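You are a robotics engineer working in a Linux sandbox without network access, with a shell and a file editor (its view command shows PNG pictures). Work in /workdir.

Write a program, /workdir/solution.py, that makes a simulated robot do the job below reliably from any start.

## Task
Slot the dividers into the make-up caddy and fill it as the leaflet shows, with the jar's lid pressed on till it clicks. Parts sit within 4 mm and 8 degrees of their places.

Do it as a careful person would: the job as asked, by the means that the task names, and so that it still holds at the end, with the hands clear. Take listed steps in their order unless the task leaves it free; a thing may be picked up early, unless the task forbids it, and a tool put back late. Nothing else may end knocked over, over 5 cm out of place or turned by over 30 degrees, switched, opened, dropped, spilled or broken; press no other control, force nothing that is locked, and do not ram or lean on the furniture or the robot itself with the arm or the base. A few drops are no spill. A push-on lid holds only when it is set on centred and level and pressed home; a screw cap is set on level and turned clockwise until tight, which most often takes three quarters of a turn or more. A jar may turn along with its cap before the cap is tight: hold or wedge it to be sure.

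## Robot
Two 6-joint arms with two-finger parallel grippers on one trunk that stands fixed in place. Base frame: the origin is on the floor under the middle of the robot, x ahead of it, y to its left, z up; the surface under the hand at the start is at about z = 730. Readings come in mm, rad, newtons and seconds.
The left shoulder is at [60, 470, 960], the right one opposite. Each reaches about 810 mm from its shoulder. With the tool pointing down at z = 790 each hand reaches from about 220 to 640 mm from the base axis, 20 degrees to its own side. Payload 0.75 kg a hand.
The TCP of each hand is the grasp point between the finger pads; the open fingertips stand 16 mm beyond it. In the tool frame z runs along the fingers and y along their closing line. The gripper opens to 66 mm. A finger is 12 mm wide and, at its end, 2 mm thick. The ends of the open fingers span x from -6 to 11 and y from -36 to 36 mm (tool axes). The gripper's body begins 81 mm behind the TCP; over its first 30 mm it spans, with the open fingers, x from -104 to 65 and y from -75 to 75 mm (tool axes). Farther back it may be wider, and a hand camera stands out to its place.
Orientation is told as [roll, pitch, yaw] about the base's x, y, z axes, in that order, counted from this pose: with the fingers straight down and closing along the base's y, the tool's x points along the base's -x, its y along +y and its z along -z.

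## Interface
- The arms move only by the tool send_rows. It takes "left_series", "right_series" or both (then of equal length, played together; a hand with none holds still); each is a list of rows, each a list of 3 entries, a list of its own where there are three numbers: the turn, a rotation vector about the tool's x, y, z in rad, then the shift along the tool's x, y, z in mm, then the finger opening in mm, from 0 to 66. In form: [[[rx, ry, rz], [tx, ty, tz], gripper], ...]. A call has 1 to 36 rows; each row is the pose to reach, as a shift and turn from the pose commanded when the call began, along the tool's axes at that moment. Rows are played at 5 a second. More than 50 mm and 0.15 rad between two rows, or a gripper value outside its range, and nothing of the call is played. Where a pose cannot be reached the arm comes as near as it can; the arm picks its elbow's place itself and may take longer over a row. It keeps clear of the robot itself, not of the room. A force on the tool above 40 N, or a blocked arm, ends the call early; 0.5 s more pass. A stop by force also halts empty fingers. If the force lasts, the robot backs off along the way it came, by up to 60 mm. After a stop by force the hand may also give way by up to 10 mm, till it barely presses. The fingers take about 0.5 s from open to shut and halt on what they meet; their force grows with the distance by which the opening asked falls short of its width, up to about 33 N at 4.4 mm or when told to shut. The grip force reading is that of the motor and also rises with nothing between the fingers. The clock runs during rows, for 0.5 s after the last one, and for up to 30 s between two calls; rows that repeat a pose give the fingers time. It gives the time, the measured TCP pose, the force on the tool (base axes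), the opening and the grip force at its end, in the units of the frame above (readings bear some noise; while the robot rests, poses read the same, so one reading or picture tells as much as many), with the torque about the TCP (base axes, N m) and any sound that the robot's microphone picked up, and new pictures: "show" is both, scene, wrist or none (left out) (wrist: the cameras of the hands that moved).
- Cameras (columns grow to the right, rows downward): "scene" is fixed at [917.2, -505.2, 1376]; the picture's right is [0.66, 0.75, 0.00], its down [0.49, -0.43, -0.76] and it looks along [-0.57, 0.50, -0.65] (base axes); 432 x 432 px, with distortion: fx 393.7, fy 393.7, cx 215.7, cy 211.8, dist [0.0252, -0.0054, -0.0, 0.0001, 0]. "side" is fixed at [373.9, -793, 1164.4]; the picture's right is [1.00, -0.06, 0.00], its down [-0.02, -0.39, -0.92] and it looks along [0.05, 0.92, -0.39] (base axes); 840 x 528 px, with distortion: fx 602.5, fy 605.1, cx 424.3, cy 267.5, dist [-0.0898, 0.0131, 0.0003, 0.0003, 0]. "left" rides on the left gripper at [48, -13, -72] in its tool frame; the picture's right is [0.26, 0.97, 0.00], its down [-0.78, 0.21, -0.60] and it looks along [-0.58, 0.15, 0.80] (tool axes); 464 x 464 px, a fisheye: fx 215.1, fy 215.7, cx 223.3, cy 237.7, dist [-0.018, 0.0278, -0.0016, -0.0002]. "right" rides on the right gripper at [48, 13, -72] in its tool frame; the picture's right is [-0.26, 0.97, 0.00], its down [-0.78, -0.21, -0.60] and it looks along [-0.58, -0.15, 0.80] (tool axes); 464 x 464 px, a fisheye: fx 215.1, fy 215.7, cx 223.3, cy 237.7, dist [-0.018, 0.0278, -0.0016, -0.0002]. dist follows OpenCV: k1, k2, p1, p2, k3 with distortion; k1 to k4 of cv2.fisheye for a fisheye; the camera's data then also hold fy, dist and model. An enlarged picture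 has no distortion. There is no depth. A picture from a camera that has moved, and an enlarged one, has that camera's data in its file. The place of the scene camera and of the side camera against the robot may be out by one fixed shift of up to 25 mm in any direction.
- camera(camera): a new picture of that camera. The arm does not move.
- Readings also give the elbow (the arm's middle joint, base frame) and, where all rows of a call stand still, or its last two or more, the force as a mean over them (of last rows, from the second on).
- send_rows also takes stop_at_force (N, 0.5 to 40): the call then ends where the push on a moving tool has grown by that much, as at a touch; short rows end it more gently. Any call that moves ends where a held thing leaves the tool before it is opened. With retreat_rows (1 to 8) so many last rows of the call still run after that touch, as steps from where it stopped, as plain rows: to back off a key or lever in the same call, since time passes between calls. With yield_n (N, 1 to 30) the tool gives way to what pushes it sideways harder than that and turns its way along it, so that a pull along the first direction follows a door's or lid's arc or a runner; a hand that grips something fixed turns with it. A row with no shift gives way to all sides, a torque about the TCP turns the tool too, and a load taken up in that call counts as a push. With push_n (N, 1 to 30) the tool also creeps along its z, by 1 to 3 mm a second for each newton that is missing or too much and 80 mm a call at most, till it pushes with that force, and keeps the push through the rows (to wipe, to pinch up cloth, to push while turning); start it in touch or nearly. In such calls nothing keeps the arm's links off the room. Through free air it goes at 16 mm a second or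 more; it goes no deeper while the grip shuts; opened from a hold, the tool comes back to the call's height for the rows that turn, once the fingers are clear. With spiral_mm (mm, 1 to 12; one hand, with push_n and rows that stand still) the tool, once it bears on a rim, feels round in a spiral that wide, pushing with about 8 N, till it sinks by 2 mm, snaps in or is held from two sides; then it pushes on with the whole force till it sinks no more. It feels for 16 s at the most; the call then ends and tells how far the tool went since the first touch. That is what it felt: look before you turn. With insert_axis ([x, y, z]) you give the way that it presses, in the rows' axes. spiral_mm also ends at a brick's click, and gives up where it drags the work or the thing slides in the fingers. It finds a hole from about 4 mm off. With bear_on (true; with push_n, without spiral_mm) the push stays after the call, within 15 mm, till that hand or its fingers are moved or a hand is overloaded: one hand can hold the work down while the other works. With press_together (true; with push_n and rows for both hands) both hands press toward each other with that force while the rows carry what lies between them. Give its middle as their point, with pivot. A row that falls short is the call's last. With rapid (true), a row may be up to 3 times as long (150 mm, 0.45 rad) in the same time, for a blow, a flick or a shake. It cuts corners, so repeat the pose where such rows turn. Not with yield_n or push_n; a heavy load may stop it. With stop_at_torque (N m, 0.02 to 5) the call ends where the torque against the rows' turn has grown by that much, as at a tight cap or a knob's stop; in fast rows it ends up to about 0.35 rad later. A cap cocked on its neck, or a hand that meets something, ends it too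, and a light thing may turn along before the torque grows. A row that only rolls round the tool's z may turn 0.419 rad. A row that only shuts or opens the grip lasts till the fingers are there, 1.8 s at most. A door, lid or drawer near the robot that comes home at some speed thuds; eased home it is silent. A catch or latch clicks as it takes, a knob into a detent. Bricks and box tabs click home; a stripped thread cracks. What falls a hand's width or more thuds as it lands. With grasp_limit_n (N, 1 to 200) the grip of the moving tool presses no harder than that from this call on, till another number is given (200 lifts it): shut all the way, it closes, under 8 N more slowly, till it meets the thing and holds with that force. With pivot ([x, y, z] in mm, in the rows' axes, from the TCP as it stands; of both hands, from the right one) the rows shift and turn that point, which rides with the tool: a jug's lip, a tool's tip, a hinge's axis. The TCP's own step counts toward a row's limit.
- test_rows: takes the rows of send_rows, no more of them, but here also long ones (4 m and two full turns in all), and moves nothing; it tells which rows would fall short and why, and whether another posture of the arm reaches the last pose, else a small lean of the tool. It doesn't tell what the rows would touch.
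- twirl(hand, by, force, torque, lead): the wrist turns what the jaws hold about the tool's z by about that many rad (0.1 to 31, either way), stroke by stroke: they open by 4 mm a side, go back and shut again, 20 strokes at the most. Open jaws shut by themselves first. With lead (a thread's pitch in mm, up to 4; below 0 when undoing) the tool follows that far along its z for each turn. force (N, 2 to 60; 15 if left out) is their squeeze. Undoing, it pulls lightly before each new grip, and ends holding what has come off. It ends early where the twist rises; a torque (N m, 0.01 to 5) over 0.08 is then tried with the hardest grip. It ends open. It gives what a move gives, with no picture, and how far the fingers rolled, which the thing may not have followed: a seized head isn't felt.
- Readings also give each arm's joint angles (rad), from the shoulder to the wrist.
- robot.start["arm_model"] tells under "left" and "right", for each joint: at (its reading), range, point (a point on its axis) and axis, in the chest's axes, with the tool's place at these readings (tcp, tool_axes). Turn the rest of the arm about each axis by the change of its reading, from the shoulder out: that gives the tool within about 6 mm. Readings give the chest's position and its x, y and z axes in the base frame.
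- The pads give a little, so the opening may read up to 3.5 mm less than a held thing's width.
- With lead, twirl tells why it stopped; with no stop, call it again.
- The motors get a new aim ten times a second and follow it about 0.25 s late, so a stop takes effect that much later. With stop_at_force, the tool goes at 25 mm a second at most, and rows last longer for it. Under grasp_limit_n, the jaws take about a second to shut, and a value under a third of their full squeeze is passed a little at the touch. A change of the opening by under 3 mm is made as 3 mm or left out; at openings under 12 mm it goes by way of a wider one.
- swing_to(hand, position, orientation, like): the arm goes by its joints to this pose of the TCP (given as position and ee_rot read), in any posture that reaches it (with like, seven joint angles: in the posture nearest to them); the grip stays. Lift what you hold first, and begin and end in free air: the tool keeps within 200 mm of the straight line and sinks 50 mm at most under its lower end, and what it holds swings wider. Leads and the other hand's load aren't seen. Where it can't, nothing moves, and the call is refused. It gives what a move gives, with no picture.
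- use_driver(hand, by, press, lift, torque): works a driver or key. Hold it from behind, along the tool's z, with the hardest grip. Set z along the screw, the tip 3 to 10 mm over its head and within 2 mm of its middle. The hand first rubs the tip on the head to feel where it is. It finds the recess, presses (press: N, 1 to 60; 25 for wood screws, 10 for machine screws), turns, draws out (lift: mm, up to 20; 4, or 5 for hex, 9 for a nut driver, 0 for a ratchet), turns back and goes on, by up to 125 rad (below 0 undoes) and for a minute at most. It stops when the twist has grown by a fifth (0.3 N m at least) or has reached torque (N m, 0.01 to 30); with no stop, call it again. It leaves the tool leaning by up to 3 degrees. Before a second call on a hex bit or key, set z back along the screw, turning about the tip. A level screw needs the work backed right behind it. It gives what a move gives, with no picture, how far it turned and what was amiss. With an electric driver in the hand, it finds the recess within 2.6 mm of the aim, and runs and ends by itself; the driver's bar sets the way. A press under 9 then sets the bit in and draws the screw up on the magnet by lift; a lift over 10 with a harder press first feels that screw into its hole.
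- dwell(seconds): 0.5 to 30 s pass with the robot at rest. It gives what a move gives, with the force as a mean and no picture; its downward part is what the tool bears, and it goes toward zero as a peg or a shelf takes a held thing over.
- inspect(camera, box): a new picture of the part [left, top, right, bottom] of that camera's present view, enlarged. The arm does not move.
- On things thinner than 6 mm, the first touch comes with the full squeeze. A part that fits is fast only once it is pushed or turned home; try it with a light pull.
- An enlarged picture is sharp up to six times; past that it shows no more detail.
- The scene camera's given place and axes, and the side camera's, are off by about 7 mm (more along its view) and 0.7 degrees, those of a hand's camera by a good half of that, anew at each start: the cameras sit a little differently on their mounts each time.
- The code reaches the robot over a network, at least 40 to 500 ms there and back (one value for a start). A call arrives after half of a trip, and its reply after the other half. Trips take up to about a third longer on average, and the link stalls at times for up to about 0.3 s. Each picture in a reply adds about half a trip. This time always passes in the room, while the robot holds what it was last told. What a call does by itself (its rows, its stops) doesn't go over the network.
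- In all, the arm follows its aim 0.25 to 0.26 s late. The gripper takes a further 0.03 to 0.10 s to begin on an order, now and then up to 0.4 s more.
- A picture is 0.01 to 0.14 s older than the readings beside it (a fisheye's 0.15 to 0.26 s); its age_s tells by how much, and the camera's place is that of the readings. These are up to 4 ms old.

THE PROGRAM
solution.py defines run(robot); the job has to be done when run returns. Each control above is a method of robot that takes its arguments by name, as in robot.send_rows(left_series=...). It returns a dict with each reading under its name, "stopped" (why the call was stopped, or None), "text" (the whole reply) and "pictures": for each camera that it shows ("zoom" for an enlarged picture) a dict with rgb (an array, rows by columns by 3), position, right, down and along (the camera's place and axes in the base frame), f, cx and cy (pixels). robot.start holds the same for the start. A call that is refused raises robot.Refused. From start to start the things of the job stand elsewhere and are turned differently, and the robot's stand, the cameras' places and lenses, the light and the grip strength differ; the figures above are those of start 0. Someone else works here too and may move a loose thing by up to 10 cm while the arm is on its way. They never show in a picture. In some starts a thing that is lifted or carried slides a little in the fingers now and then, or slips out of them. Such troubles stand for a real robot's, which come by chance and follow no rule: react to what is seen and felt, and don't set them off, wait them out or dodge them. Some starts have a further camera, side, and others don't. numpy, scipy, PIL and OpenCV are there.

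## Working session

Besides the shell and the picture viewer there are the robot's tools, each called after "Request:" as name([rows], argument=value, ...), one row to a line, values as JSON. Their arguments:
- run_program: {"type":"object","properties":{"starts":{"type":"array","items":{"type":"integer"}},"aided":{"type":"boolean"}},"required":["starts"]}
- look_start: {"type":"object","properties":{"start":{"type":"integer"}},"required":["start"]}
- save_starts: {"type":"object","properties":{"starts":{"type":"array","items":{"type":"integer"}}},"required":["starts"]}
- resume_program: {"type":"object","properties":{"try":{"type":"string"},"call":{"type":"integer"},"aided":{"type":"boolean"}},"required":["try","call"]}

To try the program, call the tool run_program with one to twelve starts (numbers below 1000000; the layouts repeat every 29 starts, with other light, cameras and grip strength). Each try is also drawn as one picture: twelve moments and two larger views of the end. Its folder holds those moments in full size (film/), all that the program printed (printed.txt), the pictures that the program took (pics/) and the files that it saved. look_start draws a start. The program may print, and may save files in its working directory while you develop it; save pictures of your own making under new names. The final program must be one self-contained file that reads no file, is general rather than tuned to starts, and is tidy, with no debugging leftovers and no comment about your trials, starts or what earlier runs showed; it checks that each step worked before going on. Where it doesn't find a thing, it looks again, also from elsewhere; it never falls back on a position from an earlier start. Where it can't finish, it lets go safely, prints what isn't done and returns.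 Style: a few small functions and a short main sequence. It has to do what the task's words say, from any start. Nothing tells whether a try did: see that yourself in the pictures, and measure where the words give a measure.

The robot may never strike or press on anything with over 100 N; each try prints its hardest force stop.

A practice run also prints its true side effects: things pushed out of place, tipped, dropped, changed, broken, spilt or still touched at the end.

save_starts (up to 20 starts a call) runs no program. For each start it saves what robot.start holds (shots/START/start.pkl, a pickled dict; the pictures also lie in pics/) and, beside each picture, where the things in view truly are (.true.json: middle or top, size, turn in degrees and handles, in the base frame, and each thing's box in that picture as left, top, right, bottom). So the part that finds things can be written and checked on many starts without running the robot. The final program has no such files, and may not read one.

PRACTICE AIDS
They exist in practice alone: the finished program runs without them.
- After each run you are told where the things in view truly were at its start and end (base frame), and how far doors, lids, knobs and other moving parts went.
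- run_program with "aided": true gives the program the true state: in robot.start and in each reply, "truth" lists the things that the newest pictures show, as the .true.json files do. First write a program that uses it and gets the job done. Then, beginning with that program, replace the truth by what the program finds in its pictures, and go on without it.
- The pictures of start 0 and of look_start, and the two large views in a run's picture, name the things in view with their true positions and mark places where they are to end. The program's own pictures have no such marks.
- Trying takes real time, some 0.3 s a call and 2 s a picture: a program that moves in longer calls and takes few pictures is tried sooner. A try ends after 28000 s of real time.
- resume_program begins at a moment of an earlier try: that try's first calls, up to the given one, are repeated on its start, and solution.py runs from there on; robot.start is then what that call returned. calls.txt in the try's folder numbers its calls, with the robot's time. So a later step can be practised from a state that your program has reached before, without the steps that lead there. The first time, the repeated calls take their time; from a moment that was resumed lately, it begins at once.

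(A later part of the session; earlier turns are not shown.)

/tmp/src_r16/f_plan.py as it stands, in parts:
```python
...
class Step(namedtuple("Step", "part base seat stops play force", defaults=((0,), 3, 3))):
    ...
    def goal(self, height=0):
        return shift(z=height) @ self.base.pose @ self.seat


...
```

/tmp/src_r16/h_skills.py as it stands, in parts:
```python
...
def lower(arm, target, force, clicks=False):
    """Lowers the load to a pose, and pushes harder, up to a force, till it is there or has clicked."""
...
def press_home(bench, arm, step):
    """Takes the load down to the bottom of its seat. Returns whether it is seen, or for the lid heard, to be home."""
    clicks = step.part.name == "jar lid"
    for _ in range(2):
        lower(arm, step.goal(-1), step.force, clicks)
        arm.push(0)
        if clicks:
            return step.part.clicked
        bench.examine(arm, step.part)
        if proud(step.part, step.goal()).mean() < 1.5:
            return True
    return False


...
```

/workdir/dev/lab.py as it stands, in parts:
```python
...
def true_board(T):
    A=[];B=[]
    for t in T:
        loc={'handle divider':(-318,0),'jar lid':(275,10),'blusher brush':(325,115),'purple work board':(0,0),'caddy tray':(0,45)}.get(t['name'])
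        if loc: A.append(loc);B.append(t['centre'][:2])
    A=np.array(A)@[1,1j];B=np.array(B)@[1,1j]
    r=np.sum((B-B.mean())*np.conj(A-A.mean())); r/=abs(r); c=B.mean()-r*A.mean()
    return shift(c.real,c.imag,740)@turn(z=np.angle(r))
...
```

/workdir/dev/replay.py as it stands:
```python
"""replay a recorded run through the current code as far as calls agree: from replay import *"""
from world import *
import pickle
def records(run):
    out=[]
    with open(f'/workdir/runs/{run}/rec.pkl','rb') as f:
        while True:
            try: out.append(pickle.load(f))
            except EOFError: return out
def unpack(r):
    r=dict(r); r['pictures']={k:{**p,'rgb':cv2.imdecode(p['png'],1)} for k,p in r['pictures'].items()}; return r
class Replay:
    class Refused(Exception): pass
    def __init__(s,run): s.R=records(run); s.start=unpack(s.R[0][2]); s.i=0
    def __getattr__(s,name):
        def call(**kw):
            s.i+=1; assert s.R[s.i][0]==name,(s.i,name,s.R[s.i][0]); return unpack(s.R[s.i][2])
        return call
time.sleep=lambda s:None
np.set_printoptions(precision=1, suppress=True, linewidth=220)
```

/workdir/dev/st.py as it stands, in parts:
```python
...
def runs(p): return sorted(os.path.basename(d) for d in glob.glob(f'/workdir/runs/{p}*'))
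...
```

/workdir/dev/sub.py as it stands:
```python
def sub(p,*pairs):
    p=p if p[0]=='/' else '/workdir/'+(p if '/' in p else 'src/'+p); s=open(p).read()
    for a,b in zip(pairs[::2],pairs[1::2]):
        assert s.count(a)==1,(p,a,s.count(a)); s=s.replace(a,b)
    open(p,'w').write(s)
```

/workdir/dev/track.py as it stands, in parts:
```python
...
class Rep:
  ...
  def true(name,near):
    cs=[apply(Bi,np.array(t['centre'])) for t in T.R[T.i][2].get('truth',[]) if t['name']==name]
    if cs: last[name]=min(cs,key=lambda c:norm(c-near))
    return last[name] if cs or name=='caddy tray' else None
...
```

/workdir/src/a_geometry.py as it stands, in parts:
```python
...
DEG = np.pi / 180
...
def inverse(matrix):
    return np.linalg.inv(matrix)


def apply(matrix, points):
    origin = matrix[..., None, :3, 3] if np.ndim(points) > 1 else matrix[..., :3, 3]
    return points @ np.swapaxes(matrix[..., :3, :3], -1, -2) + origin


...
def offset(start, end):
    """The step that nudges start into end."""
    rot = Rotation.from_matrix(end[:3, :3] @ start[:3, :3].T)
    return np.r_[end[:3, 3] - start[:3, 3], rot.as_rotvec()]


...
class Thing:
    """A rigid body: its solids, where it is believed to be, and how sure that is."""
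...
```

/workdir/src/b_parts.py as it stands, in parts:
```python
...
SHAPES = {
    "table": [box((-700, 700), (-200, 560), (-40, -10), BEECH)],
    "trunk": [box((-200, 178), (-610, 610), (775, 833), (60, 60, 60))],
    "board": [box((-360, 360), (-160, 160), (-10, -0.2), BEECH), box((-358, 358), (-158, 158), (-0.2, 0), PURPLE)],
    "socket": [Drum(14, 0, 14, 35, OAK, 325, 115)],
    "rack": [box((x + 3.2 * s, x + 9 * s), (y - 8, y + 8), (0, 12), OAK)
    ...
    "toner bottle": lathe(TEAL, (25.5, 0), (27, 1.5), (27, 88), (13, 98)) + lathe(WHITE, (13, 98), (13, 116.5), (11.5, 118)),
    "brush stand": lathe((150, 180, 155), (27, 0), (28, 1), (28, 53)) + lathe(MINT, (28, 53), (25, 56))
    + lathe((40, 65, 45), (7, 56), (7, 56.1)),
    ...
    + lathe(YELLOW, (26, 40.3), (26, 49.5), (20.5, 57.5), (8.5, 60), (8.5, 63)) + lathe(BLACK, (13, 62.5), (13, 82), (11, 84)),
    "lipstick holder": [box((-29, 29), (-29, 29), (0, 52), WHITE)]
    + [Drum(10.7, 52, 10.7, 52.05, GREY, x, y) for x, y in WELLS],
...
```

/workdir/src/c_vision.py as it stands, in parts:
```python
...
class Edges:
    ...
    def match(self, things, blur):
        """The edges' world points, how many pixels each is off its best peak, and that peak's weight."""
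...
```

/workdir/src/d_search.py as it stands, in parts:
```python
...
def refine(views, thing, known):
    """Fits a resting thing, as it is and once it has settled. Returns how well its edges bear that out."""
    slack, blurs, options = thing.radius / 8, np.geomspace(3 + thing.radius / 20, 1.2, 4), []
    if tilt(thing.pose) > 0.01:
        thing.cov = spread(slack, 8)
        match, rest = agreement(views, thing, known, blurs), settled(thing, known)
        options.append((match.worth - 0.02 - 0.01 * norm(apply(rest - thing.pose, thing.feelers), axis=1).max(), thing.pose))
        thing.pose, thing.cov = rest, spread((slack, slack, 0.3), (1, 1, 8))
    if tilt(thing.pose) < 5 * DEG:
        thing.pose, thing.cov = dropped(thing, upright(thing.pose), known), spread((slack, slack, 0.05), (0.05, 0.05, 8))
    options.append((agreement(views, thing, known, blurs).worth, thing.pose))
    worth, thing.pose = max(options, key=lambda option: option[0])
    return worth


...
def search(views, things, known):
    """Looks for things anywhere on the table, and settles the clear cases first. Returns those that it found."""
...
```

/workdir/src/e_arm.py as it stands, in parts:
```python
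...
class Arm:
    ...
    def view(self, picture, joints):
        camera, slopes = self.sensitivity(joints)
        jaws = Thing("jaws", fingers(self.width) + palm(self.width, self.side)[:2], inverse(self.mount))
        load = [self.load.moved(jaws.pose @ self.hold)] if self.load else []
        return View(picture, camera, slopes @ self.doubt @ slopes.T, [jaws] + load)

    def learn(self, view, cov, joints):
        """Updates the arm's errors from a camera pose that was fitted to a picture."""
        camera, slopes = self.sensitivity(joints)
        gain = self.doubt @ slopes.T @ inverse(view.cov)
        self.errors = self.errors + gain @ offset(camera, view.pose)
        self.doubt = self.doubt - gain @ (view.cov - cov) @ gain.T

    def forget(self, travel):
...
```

View /workdir/view/a.png

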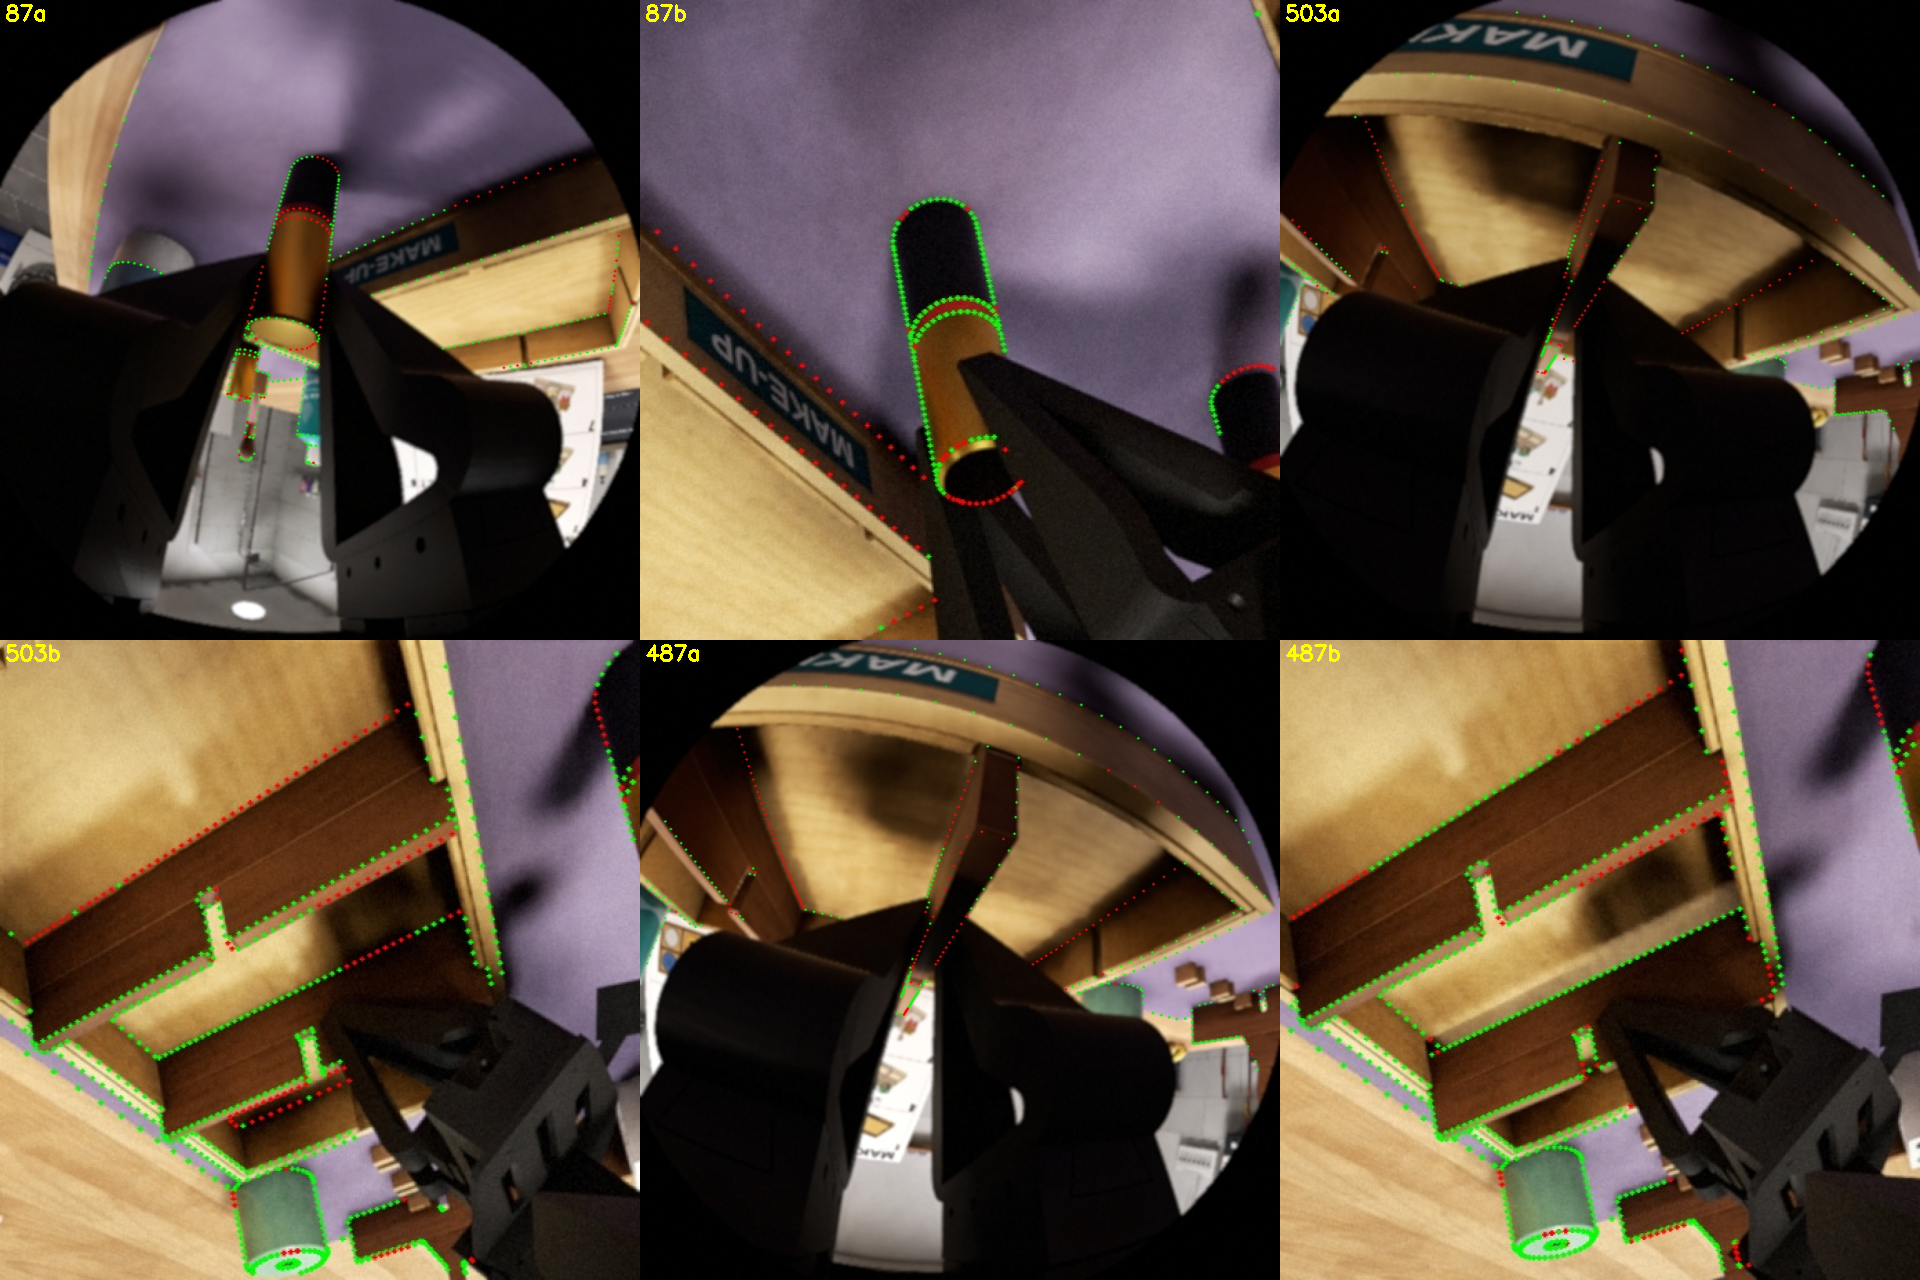

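```bash
cd /workdir/dev && cat > t55.py <<'E'
"""python t55.py RUN from to : logged exam estimate relative to the tray estimate vs truth (tray frame)"""
from st import *
import re
run=sys.argv[1]; R=records(run); Bi=inverse(true_board(R[0][2]['truth'])); name=None; tray=None
for l in open(f'/workdir/runs/{run}/log.txt'):
    n=int(l[1:].split()[0])
    if 'MOVE' in l: name=l.split('MOVE ')[1].split(' to ')[0]
    tray=next((apply(Bi,np.array(t['centre'])) for t in R[n][2].get('truth',[]) if t['name']=='caddy tray'),tray)
    if int(sys.argv[2])<=n<=int(sys.argv[3]):
        if ' exam ' in l:
            at=np.array(re.search(r'part at \[(.*?)\]',l)[1].split(),float); tl=np.array(re.search(r'tilt \[(.*?)\]',l)[1].split(),float)*DEG; c=at+Thing(name,SHAPES[name]).middle[2]*np.r_[tl,1]
            T=min([t for t in R[n][2]['truth'] if t['name']==name],key=lambda t:norm(apply(Bi,np.array(t['centre']))-c)); t=apply(Bi,np.array(T['centre']))
            print(n,l.split('exam ')[1][:17],'est',c,l.split('yaw')[1].strip(),'err',c-t,'true in tray',t-tray*(1,1,0),'tray',tray[:2])
        elif 'ENTER' in l or 'HOME' in l: print('  ',l.split(']')[1].strip())
E
python t55.py 018_start129 189 281;  python t55.py 018_start129 908 990
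```

```text
194 0.62/80 0.79/101  est [38.5 42.8 66.6] 90.4 err [-0.8  2.   0.6] true in tray [39.2 -4.1 66. ] tray [-0.  44.8]
197 0.63/78 0.75/84 [ est [37.7 44.7 53.5] 89.9 err [-0.4  1.   0.5] true in tray [38.1 -1.1 53. ] tray [-0.  44.8]
205 0.68/76 0.74/80 [ est [38.1 46.7 42.3] 89.6 err [-1.   2.   0.3] true in tray [39.1 -0.1 42. ] tray [-0.  44.8]
   ENTER False
209 0.63/72 0.71/72 [ est [38.3 45.2 52.9] 88.7 err [ 0.2  2.5 -1.1] true in tray [38.2 -2.1 54. ] tray [-0.  44.8]
214 0.65/70 0.77/69 [ est [36.2 43.5 47.6] 91.1 err [-2.   1.9  1.6] true in tray [38.2 -3.1 46. ] tray [-0.  44.8]
   ENTER False
218 0.69/73 0.75/51 [ est [39.2 45.3 53.7] 90.3 err [0.1 1.6 0.7] true in tray [39.1 -1.1 53. ] tray [-0.  44.8]
226 0.68/72 0.72/38 [ est [38.  47.4 48.2] 89.8 err [1.  1.8 0.2] true in tray [37.   0.8 48. ] tray [-0.  44.8]
   ENTER False
232 0.68/75 0.75/43 [ est [37.5 46.4 54.9] 89.9 err [ 0.4  2.8 -0.1] true in tray [36.1 -0.2 55. ] tray [ 1.  43.9]
240 0.64/73 0.61/32 [ est [39.5 43.9 40.4] 89.1 err [0.3 2.1 0.4] true in tray [38.1 -1.1 40. ] tray [ 1.1 42.9]
243 0.60/69 0.54/27 [ est [38.8 44.6 37.4] 88.9 err [ 0.7  1.9 -0.6] true in tray [37.   0.8 38. ] tray [ 1.1 41.9]
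   ENTER False
248 0.69/76 0.74/42 [ est [36.8 43.7 52.7] 89.6 err [ 1.6  2.2 -0.3] true in tray [36.1 -1.2 53. ] tray [-0.9 42.8]
256 0.62/73 0.74/37 [ est [36.8 44.6 47.9] 89.6 err [ 1.6  3.1 -0.1] true in tray [36.1 -1.2 48. ] tray [-0.9 42.8]
   ENTER False
260 0.64/76 0.75/39 [ est [37.1 41.  52.3] 89.4 err [0.8 2.5 0.3] true in tray [38.2 -4.1 52. ] tray [-1.9 42.7]
268 0.63/72 0.62/28 [ est [37.4 43.  36.8] 89.0 err [ 1.1  2.4 -1.2] true in tray [37.1 -0.2 38. ] tray [-0.8 40.8]
272 0.61/65 0.47/18 [ est [37.5 41.9 33.1] 88.9 err [ 1.1  3.3 -0.9] true in tray [38.1 -1.1 34. ] tray [-1.8 39.7]
   ENTER True
277 0.45/46 0.78/8 [  est [35.6 39.5 23.7] 88.2 err [ 0.2  2.  -0.3] true in tray [38.1 -1.1 24. ] tray [-2.7 38.7]
   HOME True
281 0.59/100 0.80/91  est [35.4 40.  22.6] 89.1 err [-0.   2.5 -1.4] true in tray [38.1 -1.1 24. ] tray [-2.7 38.7]
913 0.68/104 0.85/212 est [-16.   51.8 106.2] 1.5 err [-1.6 -0.3  0.2] true in tray [  1.1  -2.9 106. ] tray [-15.5  55.1]
916 0.65/107 0.89/208 est [-16.4  55.3  91.2] 2.8 err [-1.8 -0.8  0.2] true in tray [ 0.9  1.  91. ] tray [-15.5  55.1]
922 0.58/96 0.90/187  est [-16.9  53.9  81.8] 3.0 err [-1.4 -0.1  0.8] true in tray [ 0. -1. 81.] tray [-15.5  55.1]
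926 0.44/99 0.93/172  est [-17.5  57.   77.2] 2.5 err [-1.9 -0.   0.2] true in tray [-0.  1. 77.] tray [-15.6  56. ]
   ENTER False
931 0.61/103 0.89/208 est [-16.9  54.5  91.2] 2.5 err [-1.4 -0.6  0.2] true in tray [ 1.  -0.9 91. ] tray [-16.6  56. ]
938 0.57/105 0.89/187 est [-17.8  54.9  84.1] 2.5 err [-1.3 -0.1  0.1] true in tray [ 0. -1. 84.] tray [-16.6  56. ]
942 0.45/102 0.90/179 est [-18.3  56.7  78.7] 2.8 err [-1.7 -0.3  0.7] true in tray [-0.  1. 78.] tray [-16.6  56. ]
   ENTER False
946 0.58/103 0.89/210 est [-17.   55.1  94.2] 2.0 err [-1.5  0.1  0.2] true in tray [ 1.  -0.9 94. ] tray [-16.6  56. ]
950 0.55/99 0.89/193  est [-17.9  54.7  85.1] 2.8 err [-1.4 -0.3  0.1] true in tray [ 0. -1. 85.] tray [-16.6  56. ]
954 0.48/102 0.90/181 est [-18.8  57.2  78.8] 3.0 err [-2.2  0.2  1.8] true in tray [-0.  1. 77.] tray [-16.6  56. ]
   ENTER False
958 0.57/98 0.87/210  est [-19.7  58.   94.7] 1.8 err [-2.   0.  -0.3] true in tray [-1.1  1.9 95. ] tray [-16.6  56. ]
965 0.54/95 0.89/186  est [-19.2  54.2  83.2] 2.7 err [-1.7  0.3  0.2] true in tray [-0.9 -2.  83. ] tray [-16.6  56. ]
969 0.43/97 0.92/172  est [-18.2  57.3  75.8] 3.0 err [-1.6  0.3  0.8] true in tray [-0.  1. 75.] tray [-16.6  56. ]
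   ENTER False
973 0.53/94 0.88/208  est [-18.8  54.2  92.3] 1.9 err [-1.3  0.3  0.3] true in tray [-0.9 -2.  92. ] tray [-16.6  56. ]
978 0.53/98 0.87/189  est [-19.2  55.7  85.4] 2.4 err [-1.6 -0.3  0.4] true in tray [-1. -0. 85.] tray [-16.6  56. ]
982 0.28/93 0.91/171  est [-18.   57.8  73.3] 2.6 err [-1.3  0.8  0.3] true in tray [ 0.9  1.  73. ] tray [-17.6  56. ]
   ENTER False
986 0.52/93 0.84/208  est [-20.2  55.7  92.5] 2.5 err [-1.7 -0.2  0.5] true in tray [-1. -0. 92.] tray [-17.6  56. ]
```

```bash
cd /workdir/dev && cat > t56.py <<'E'
"""python t56.py RUNPREFIX : attempts per part"""
import sys,glob,re,collections
for d in sorted(glob.glob(f'/workdir/runs/{sys.argv[1]}*')):
    o=''
    for l in open(d+'/log.txt'):
        if ' MOVE ' in l: n=l.split('MOVE ')[1].replace('lipstick holder','holder').replace('brush stand','stand').replace('jar lid','lid').replace('cold ','').replace('cotton ',''); o+=' '+n[:3]+('^' if 'to board' in l else '')+':'
        if 'ENTER False' in l: o+='e'
        if 'HOME False' in l: o+='H'
        if 'TROUBLE' in l: o+='!'
        if 'SURVEY' in l: o+=' |'
    print(d.split('/')[-1],re.sub(r' \w+\^?:(?= |$)','',o))
E
python t56.py 018; python t56.py 015; cat > t57.py <<'E'
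"""divider entries: estimated pose at aim and tilt after failure vs true offsets"""
from st import *
import re
for run in runs(sys.argv[1]):
  R=records(run); Bi=inverse(true_board(R[0][2]['truth'])); name=None; tray=None; ex=[]
  for l in open(f'/workdir/runs/{run}/log.txt'):
    if l[0]!='[': continue
    n=int(l[1:].split()[0])
    if 'MOVE' in l: name=l.split('MOVE ')[1].split(' to ')[0]; ex=[]
    tray=next((t for t in R[n][2].get('truth',[]) if t['name']=='caddy tray'),tray)
    if name and 'divider' in name:
        if ' exam ' in l:
            at=np.array(re.search(r'part at \[(.*?)\]',l)[1].split(),float); tl=np.array(re.search(r'tilt \[(.*?)\]',l)[1].split(),float); c=at+Thing(name,SHAPES[name]).middle[2]*np.r_[tl*DEG,1]
            T=min([t for t in R[n][2]['truth'] if t['name']==name]+[tray],key=lambda t:norm(apply(Bi,np.array(t['centre']))-c)); t=apply(Bi,np.array(T['centre']))-apply(Bi,np.array(tray['centre']))*(1,1,0)
            k=[1,0] if 'short' in name else [0,1]; ex.append((at[2]-6,t[k],tl[k],(T['yaw']-tray['yaw']+45)%90-45))
        elif 'ENTER False' in l:
            rim=26 if 'short' in name else 36; aim=[e for e in ex if e[0]>rim+.5]
            print(run[9:],n,name[:5],'aim',aim[-1][1] if aim else '', 'last h %.0f'%ex[-1][0],'true(len,lat)',ex[-1][1],'tilt',ex[-1][2],'yaw',ex[-1][3]); ex=[]
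E
python t57.py 018
```

```text
018_start119  | sho:e han:e col:! | |
018_start120  | han:ee | | | | | | | | | |
018_start123  | sho:ee gol:! | gol:! | gol:! | gol:! | gol:! | gol^:! | gol:! | gol:! | gol:! | gol:! | gol:! | gol^:! |
018_start126  | cre:! | |
018_start128  | sho:e |
018_start129  | gol^:HHHHH sho:eeeee sho:eHHeHH! | sho:HHHeeH! | sho:HeeHee! | sho:He han:eeeeee! | han:e lid:! | |
018_start132  | sho:e han:ee | |
018_start134  | sho:e han:e gol:eeeeee! | |
018_start137  | |
018_start141  | sho:ee |
018_start143  | han:ee gol:! | gol:! | gol:! | gol:! | gol:! | gol^:! | gol:! | gol:! | gol:! | gol:! | gol:! | gol:! |
018_start144  | han:e |
015_start100  | gol^:! | gol^:! | gol^:! | gol^:! | gol^:! | gol^:! | gol^:! | gol^:! | gol^:! | gol^:! |
015_start101  | sho:ee han:e |
015_start102  | | pad:! | pad:! | pad:! | pad:! | pad:! | pad:! | pad:! | pad:! | pad:! |
015_start103  | sho:! | sho:! | sho:! | sho:! | sho:! | sho:! | sho:! | sho:! | sho:! | sho:! |
015_start105  | blu:! | hol:! | hol:! | hol:! | hol:! | hol:! | hol:! | hol:! | hol:! | hol:! | hol^:HHHH!
015_start106  | sho:e sta:! | |
015_start108  | sho:! | sho:! | sho:! | sho:! | sho:! | sho:! | sho:! | sho:! | sho:! | sho:! |
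015_start110  | sho:e han:e hol:! | gol:eeee gol:HHH |
015_start111  | han:ee hol:H |
015_start96  | han:e |
015_start97  | sho:e han:eee cre:! | gol:! | gol:! | gol:! | gol:! | gol:! | gol:! | gol:! | gol:! | gol:! |
015_start99  | sho:e! | sho:ee lid:! | lid^:! | lid^:! | lid^:! | lid^:! | lid^:! | lid^:! | lid^:! | lid^:! | lid^:!
119 73 short aim [ -0.1 -38.2] last h 20 true(len,lat) [ -0.  -39.2] tilt [-4.2  0.3] yaw 0.0
119 118 handl aim [0.1 1. ] last h 20 true(len,lat) [-2.   0.2] tilt [-2.8  0.7] yaw -1.0
120 113 handl aim [ 1.  -0.1] last h 19 true(len,lat) [-1.9  1.1] tilt [-2.5  0.4] yaw -1.0
120 128 handl aim [ 0.9 -1.1] last h 19 true(len,lat) [-1.   0.1] tilt [-2.9 -0.2] yaw 0.0
123 95 short aim [ 0.8 37.3] last h 26 true(len,lat) [ 1.5 35.2] tilt [-0.3  0.2] yaw 1.0
123 110 short aim [-0.3 36.5] last h 25 true(len,lat) [ 0.7 36.3] tilt [0. 0.] yaw 0.0
128 201 short aim [ -0.4 -39.1] last h 23 true(len,lat) [  2.8 -37.4] tilt [-3.3 -0.3] yaw 0.0
129 205 short aim [-1.1 38.1] last h 18 true(len,lat) [-0.1 39.1] tilt [6.6 0.6] yaw 0.0
129 214 short aim [-2.1 38.2] last h 24 true(len,lat) [-3.1 38.2] tilt [3.  0.1] yaw 2.0
129 226 short aim [-1.1 39.1] last h 24 true(len,lat) [ 0.8 37. ] tilt [-0.5  0.1] yaw 0.0
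129 243 short aim [-0.2 36.1] last h 13 true(len,lat) [ 0.8 37. ] tilt [-0.6 -0. ] yaw 0.0
129 256 short aim [-1.2 36.1] last h 24 true(len,lat) [-1.2 36.1] tilt [-0.7  0.5] yaw 0.0
129 308 short aim [ -2. -40.] last h 25 true(len,lat) [  1.1 -38.1] tilt [ 0.3 -0.5] yaw 0.0
129 385 short aim [  4.1 -38.2] last h 22 true(len,lat) [  0.1 -39.1] tilt [-4.4 -0.3] yaw 1.0
129 576 short aim [  2.2 -37.2] last h 22 true(len,lat) [ -0.9 -38. ] tilt [-4.3 -0.4] yaw 0.0
129 588 short aim [  1.1 -38.1] last h 23 true(len,lat) [  0.1 -38.1] tilt [-3.3 -0.2] yaw 0.0
129 691 short aim [  1.1 -38.1] last h 24 true(len,lat) [  0.1 -38.1] tilt [-3.6  0.2] yaw -1.0
129 703 short aim [  1.  -41.1] last h 19 true(len,lat) [  1.  -41.1] tilt [-6.4  0.5] yaw 0.0
129 746 short aim [ -0. -41.] last h 19 true(len,lat) [  0.2 -37.1] tilt [-6.  -0.8] yaw -1.0
129 759 short aim [  0.1 -38.1] last h 26 true(len,lat) [  0.2 -37.1] tilt [ 1.5 -0.4] yaw 1.0
129 857 short aim [  2.2 -37.2] last h 22 true(len,lat) [  1.1 -38.1] tilt [-4.3 -0.9] yaw 0.0
129 926 handl aim [0.9 1. ] last h 23 true(len,lat) [-0.  1.] tilt [0.6 0.5] yaw 0.0
129 942 handl aim [ 1.  -0.9] last h 25 true(len,lat) [-0.  1.] tilt [0.3 0.3] yaw 0.0
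129 954 handl aim [ 1.  -0.9] last h 25 true(len,lat) [-0.  1.] tilt [0.3 1.1] yaw 0.0
129 969 handl aim [-1.1  1.9] last h 22 true(len,lat) [-0.  1.] tilt [1.7 0.7] yaw 0.0
129 982 handl aim [-0.9 -2. ] last h 19 true(len,lat) [0.9 1. ] tilt [2.8 0.5] yaw 0.0
129 999 handl aim [-1. -0.] last h 17 true(len,lat) [-1.   0.9] tilt [-0.3  0.2] yaw 0.0
129 1042 handl aim [ 0. -1.] last h 21 true(len,lat) [ 0. -1.] tilt [-2.4 -0.4] yaw 0.0
132 111 short aim [  0.3 -38.3] last h 25 true(len,lat) [  1.  -39.5] tilt [0.2 0. ] yaw 0.0
132 175 handl aim [1.  0.3] last h 20 true(len,lat) [1.  0.3] tilt [ 2.2 -0.4] yaw 1.0
132 188 handl aim [-1.  -0.3] last h 18 true(len,lat) [1.9 0.5] tilt [ 3.1 -0.1] yaw 1.0
134 84 short aim [ 1.6 38.8] last h 26 true(len,lat) [ 1.6 38.8] tilt [-0.6  0.5] yaw 0.0
134 166 handl aim [ 1.  -0.2] last h 22 true(len,lat) [-0.7  2.1] tilt [-1.5  0.3] yaw 1.0
141 39 short aim [-2.5 38.6] last h 25 true(len,lat) [ 0.6 39.2] tilt [-0.7 -0.2] yaw 0.0
141 48 short aim [-0.8 35.3] last h 25 true(len,lat) [ 0.5 38.2] tilt [-0.3  0.3] yaw 0.0
143 132 handl aim [-0. -1.] last h 17 true(len,lat) [-2.   1.1] tilt [-3.6  0.6] yaw 0.0
143 144 handl aim [ 1. -1.] last h 19 true(len,lat) [-2.   1.1] tilt [-2.8 -0. ] yaw 0.0
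144 128 handl aim [-0.9 -1.1] last h 20 true(len,lat) [-2.  -0.1] tilt [-1.9  0.3] yaw 0.0
```

```bash
cd /workdir/dev && python - <<'E'
from sub import sub
sub('e_arm.py','''        gain = self.doubt @ slopes.T @ inverse(view.cov)
        self.errors = self.errors + gain @ offset(camera, view.pose)
        self.doubt = self.doubt - gain @ (view.cov - cov) @ gain.T
''','''        gain = self.doubt @ slopes.T @ inverse(slopes @ self.doubt @ slopes.T)
        unseen = np.eye(18) - gain @ slopes
        self.errors = self.errors + gain @ offset(camera, view.pose)
        self.doubt = unseen @ self.doubt @ unseen.T + gain @ cov @ gain.T
''')
sub('h_skills.py','''    for _ in range(2):
        lower(arm, step.goal(-1)''','''    for tolerance in (1.5, 3):
        lower(arm, step.goal(-1)''','.mean() < 1.5:','.mean() < tolerance:')
sub('d_search.py','''        options.append((match.worth - 0.02 - 0.01 * norm(apply(rest - thing.pose, thing.feelers), axis=1).max(), thing.pose))
''','''        unrest = min(norm(apply(rest - thing.pose, thing.feelers), axis=1).max(), 8)
        options.append((match.worth - 0.02 - 0.01 * unrest, thing.pose))
''')
E
cat > trackall.sh <<'E'
#!/bin/bash
# trackall.sh TAG : frozen copy of src
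rm -rf /tmp/src_tk_$1 /tmp/tk_$1_0*; cp -r ${2:-/workdir/src} /tmp/src_tk_$1; cd /workdir/dev; export SRC=/tmp/src_tk_$1 N=24
python track.py $1 018_start129 018_start120 015_start110 & python track.py $1 018_start134 018_start132 018_start126 018_start137; wait
E
time ./trackall.sh base; python trackrep.py base
```

```text
base 2805 2797 tray 1.20 2.00 2.39 4.37 | share 0.877 div 0.703 | held 0.96 1.49 2.16 3.04 | left 0.82 1.20 1.44 1.66 | z 0.67 1.04 1.76 3.14
     129:347 short d 3.7 132:67 short d 3.5 129:373 short d 3.5 129:357 short d 3.4 126:281 brush s 3.3 129:365 short d 3.2/tmp/src_tk_base/g_bench.py:118: RuntimeWarning: covariance is not symmetric positive-semidefinite.
  view.pose = nudged(view.pose, DICE.multivariate_normal(np.zeros(6), view.cov) * (attempt > 1))

real	6m13.777s
user	10m45.995s
sys	0m9.427s
```

```bash
cd /workdir; ls; wc -l src/*.py; cat dev/build.sh
```

```text
dev
pics
runs
shots
solution.py
src
start0
view
  261 src/a_geometry.py
   69 src/b_parts.py
  157 src/c_vision.py
  218 src/d_search.py
  200 src/e_arm.py
  218 src/f_plan.py
  255 src/g_bench.py
  229 src/h_skills.py
   41 src/i_main.py
 1648 total
#!/bin/bash
# build.sh            -> final file;  build.sh dev [state.pkl] [extra.py] -> with harness
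cd /workdir
if [ "$1" = dev ]; then
  ( echo "import os; os.environ['OPENBLAS_NUM_THREADS']='1'"; cat src/*.py; echo "RESUME='${2:+/workdir/runs/$2}'"; cat dev/z_dev.py $3 ) > solution.py
else cat src/*.py > solution.py; fi
python -m py_compile solution.py && rm -rf __pycache__
```

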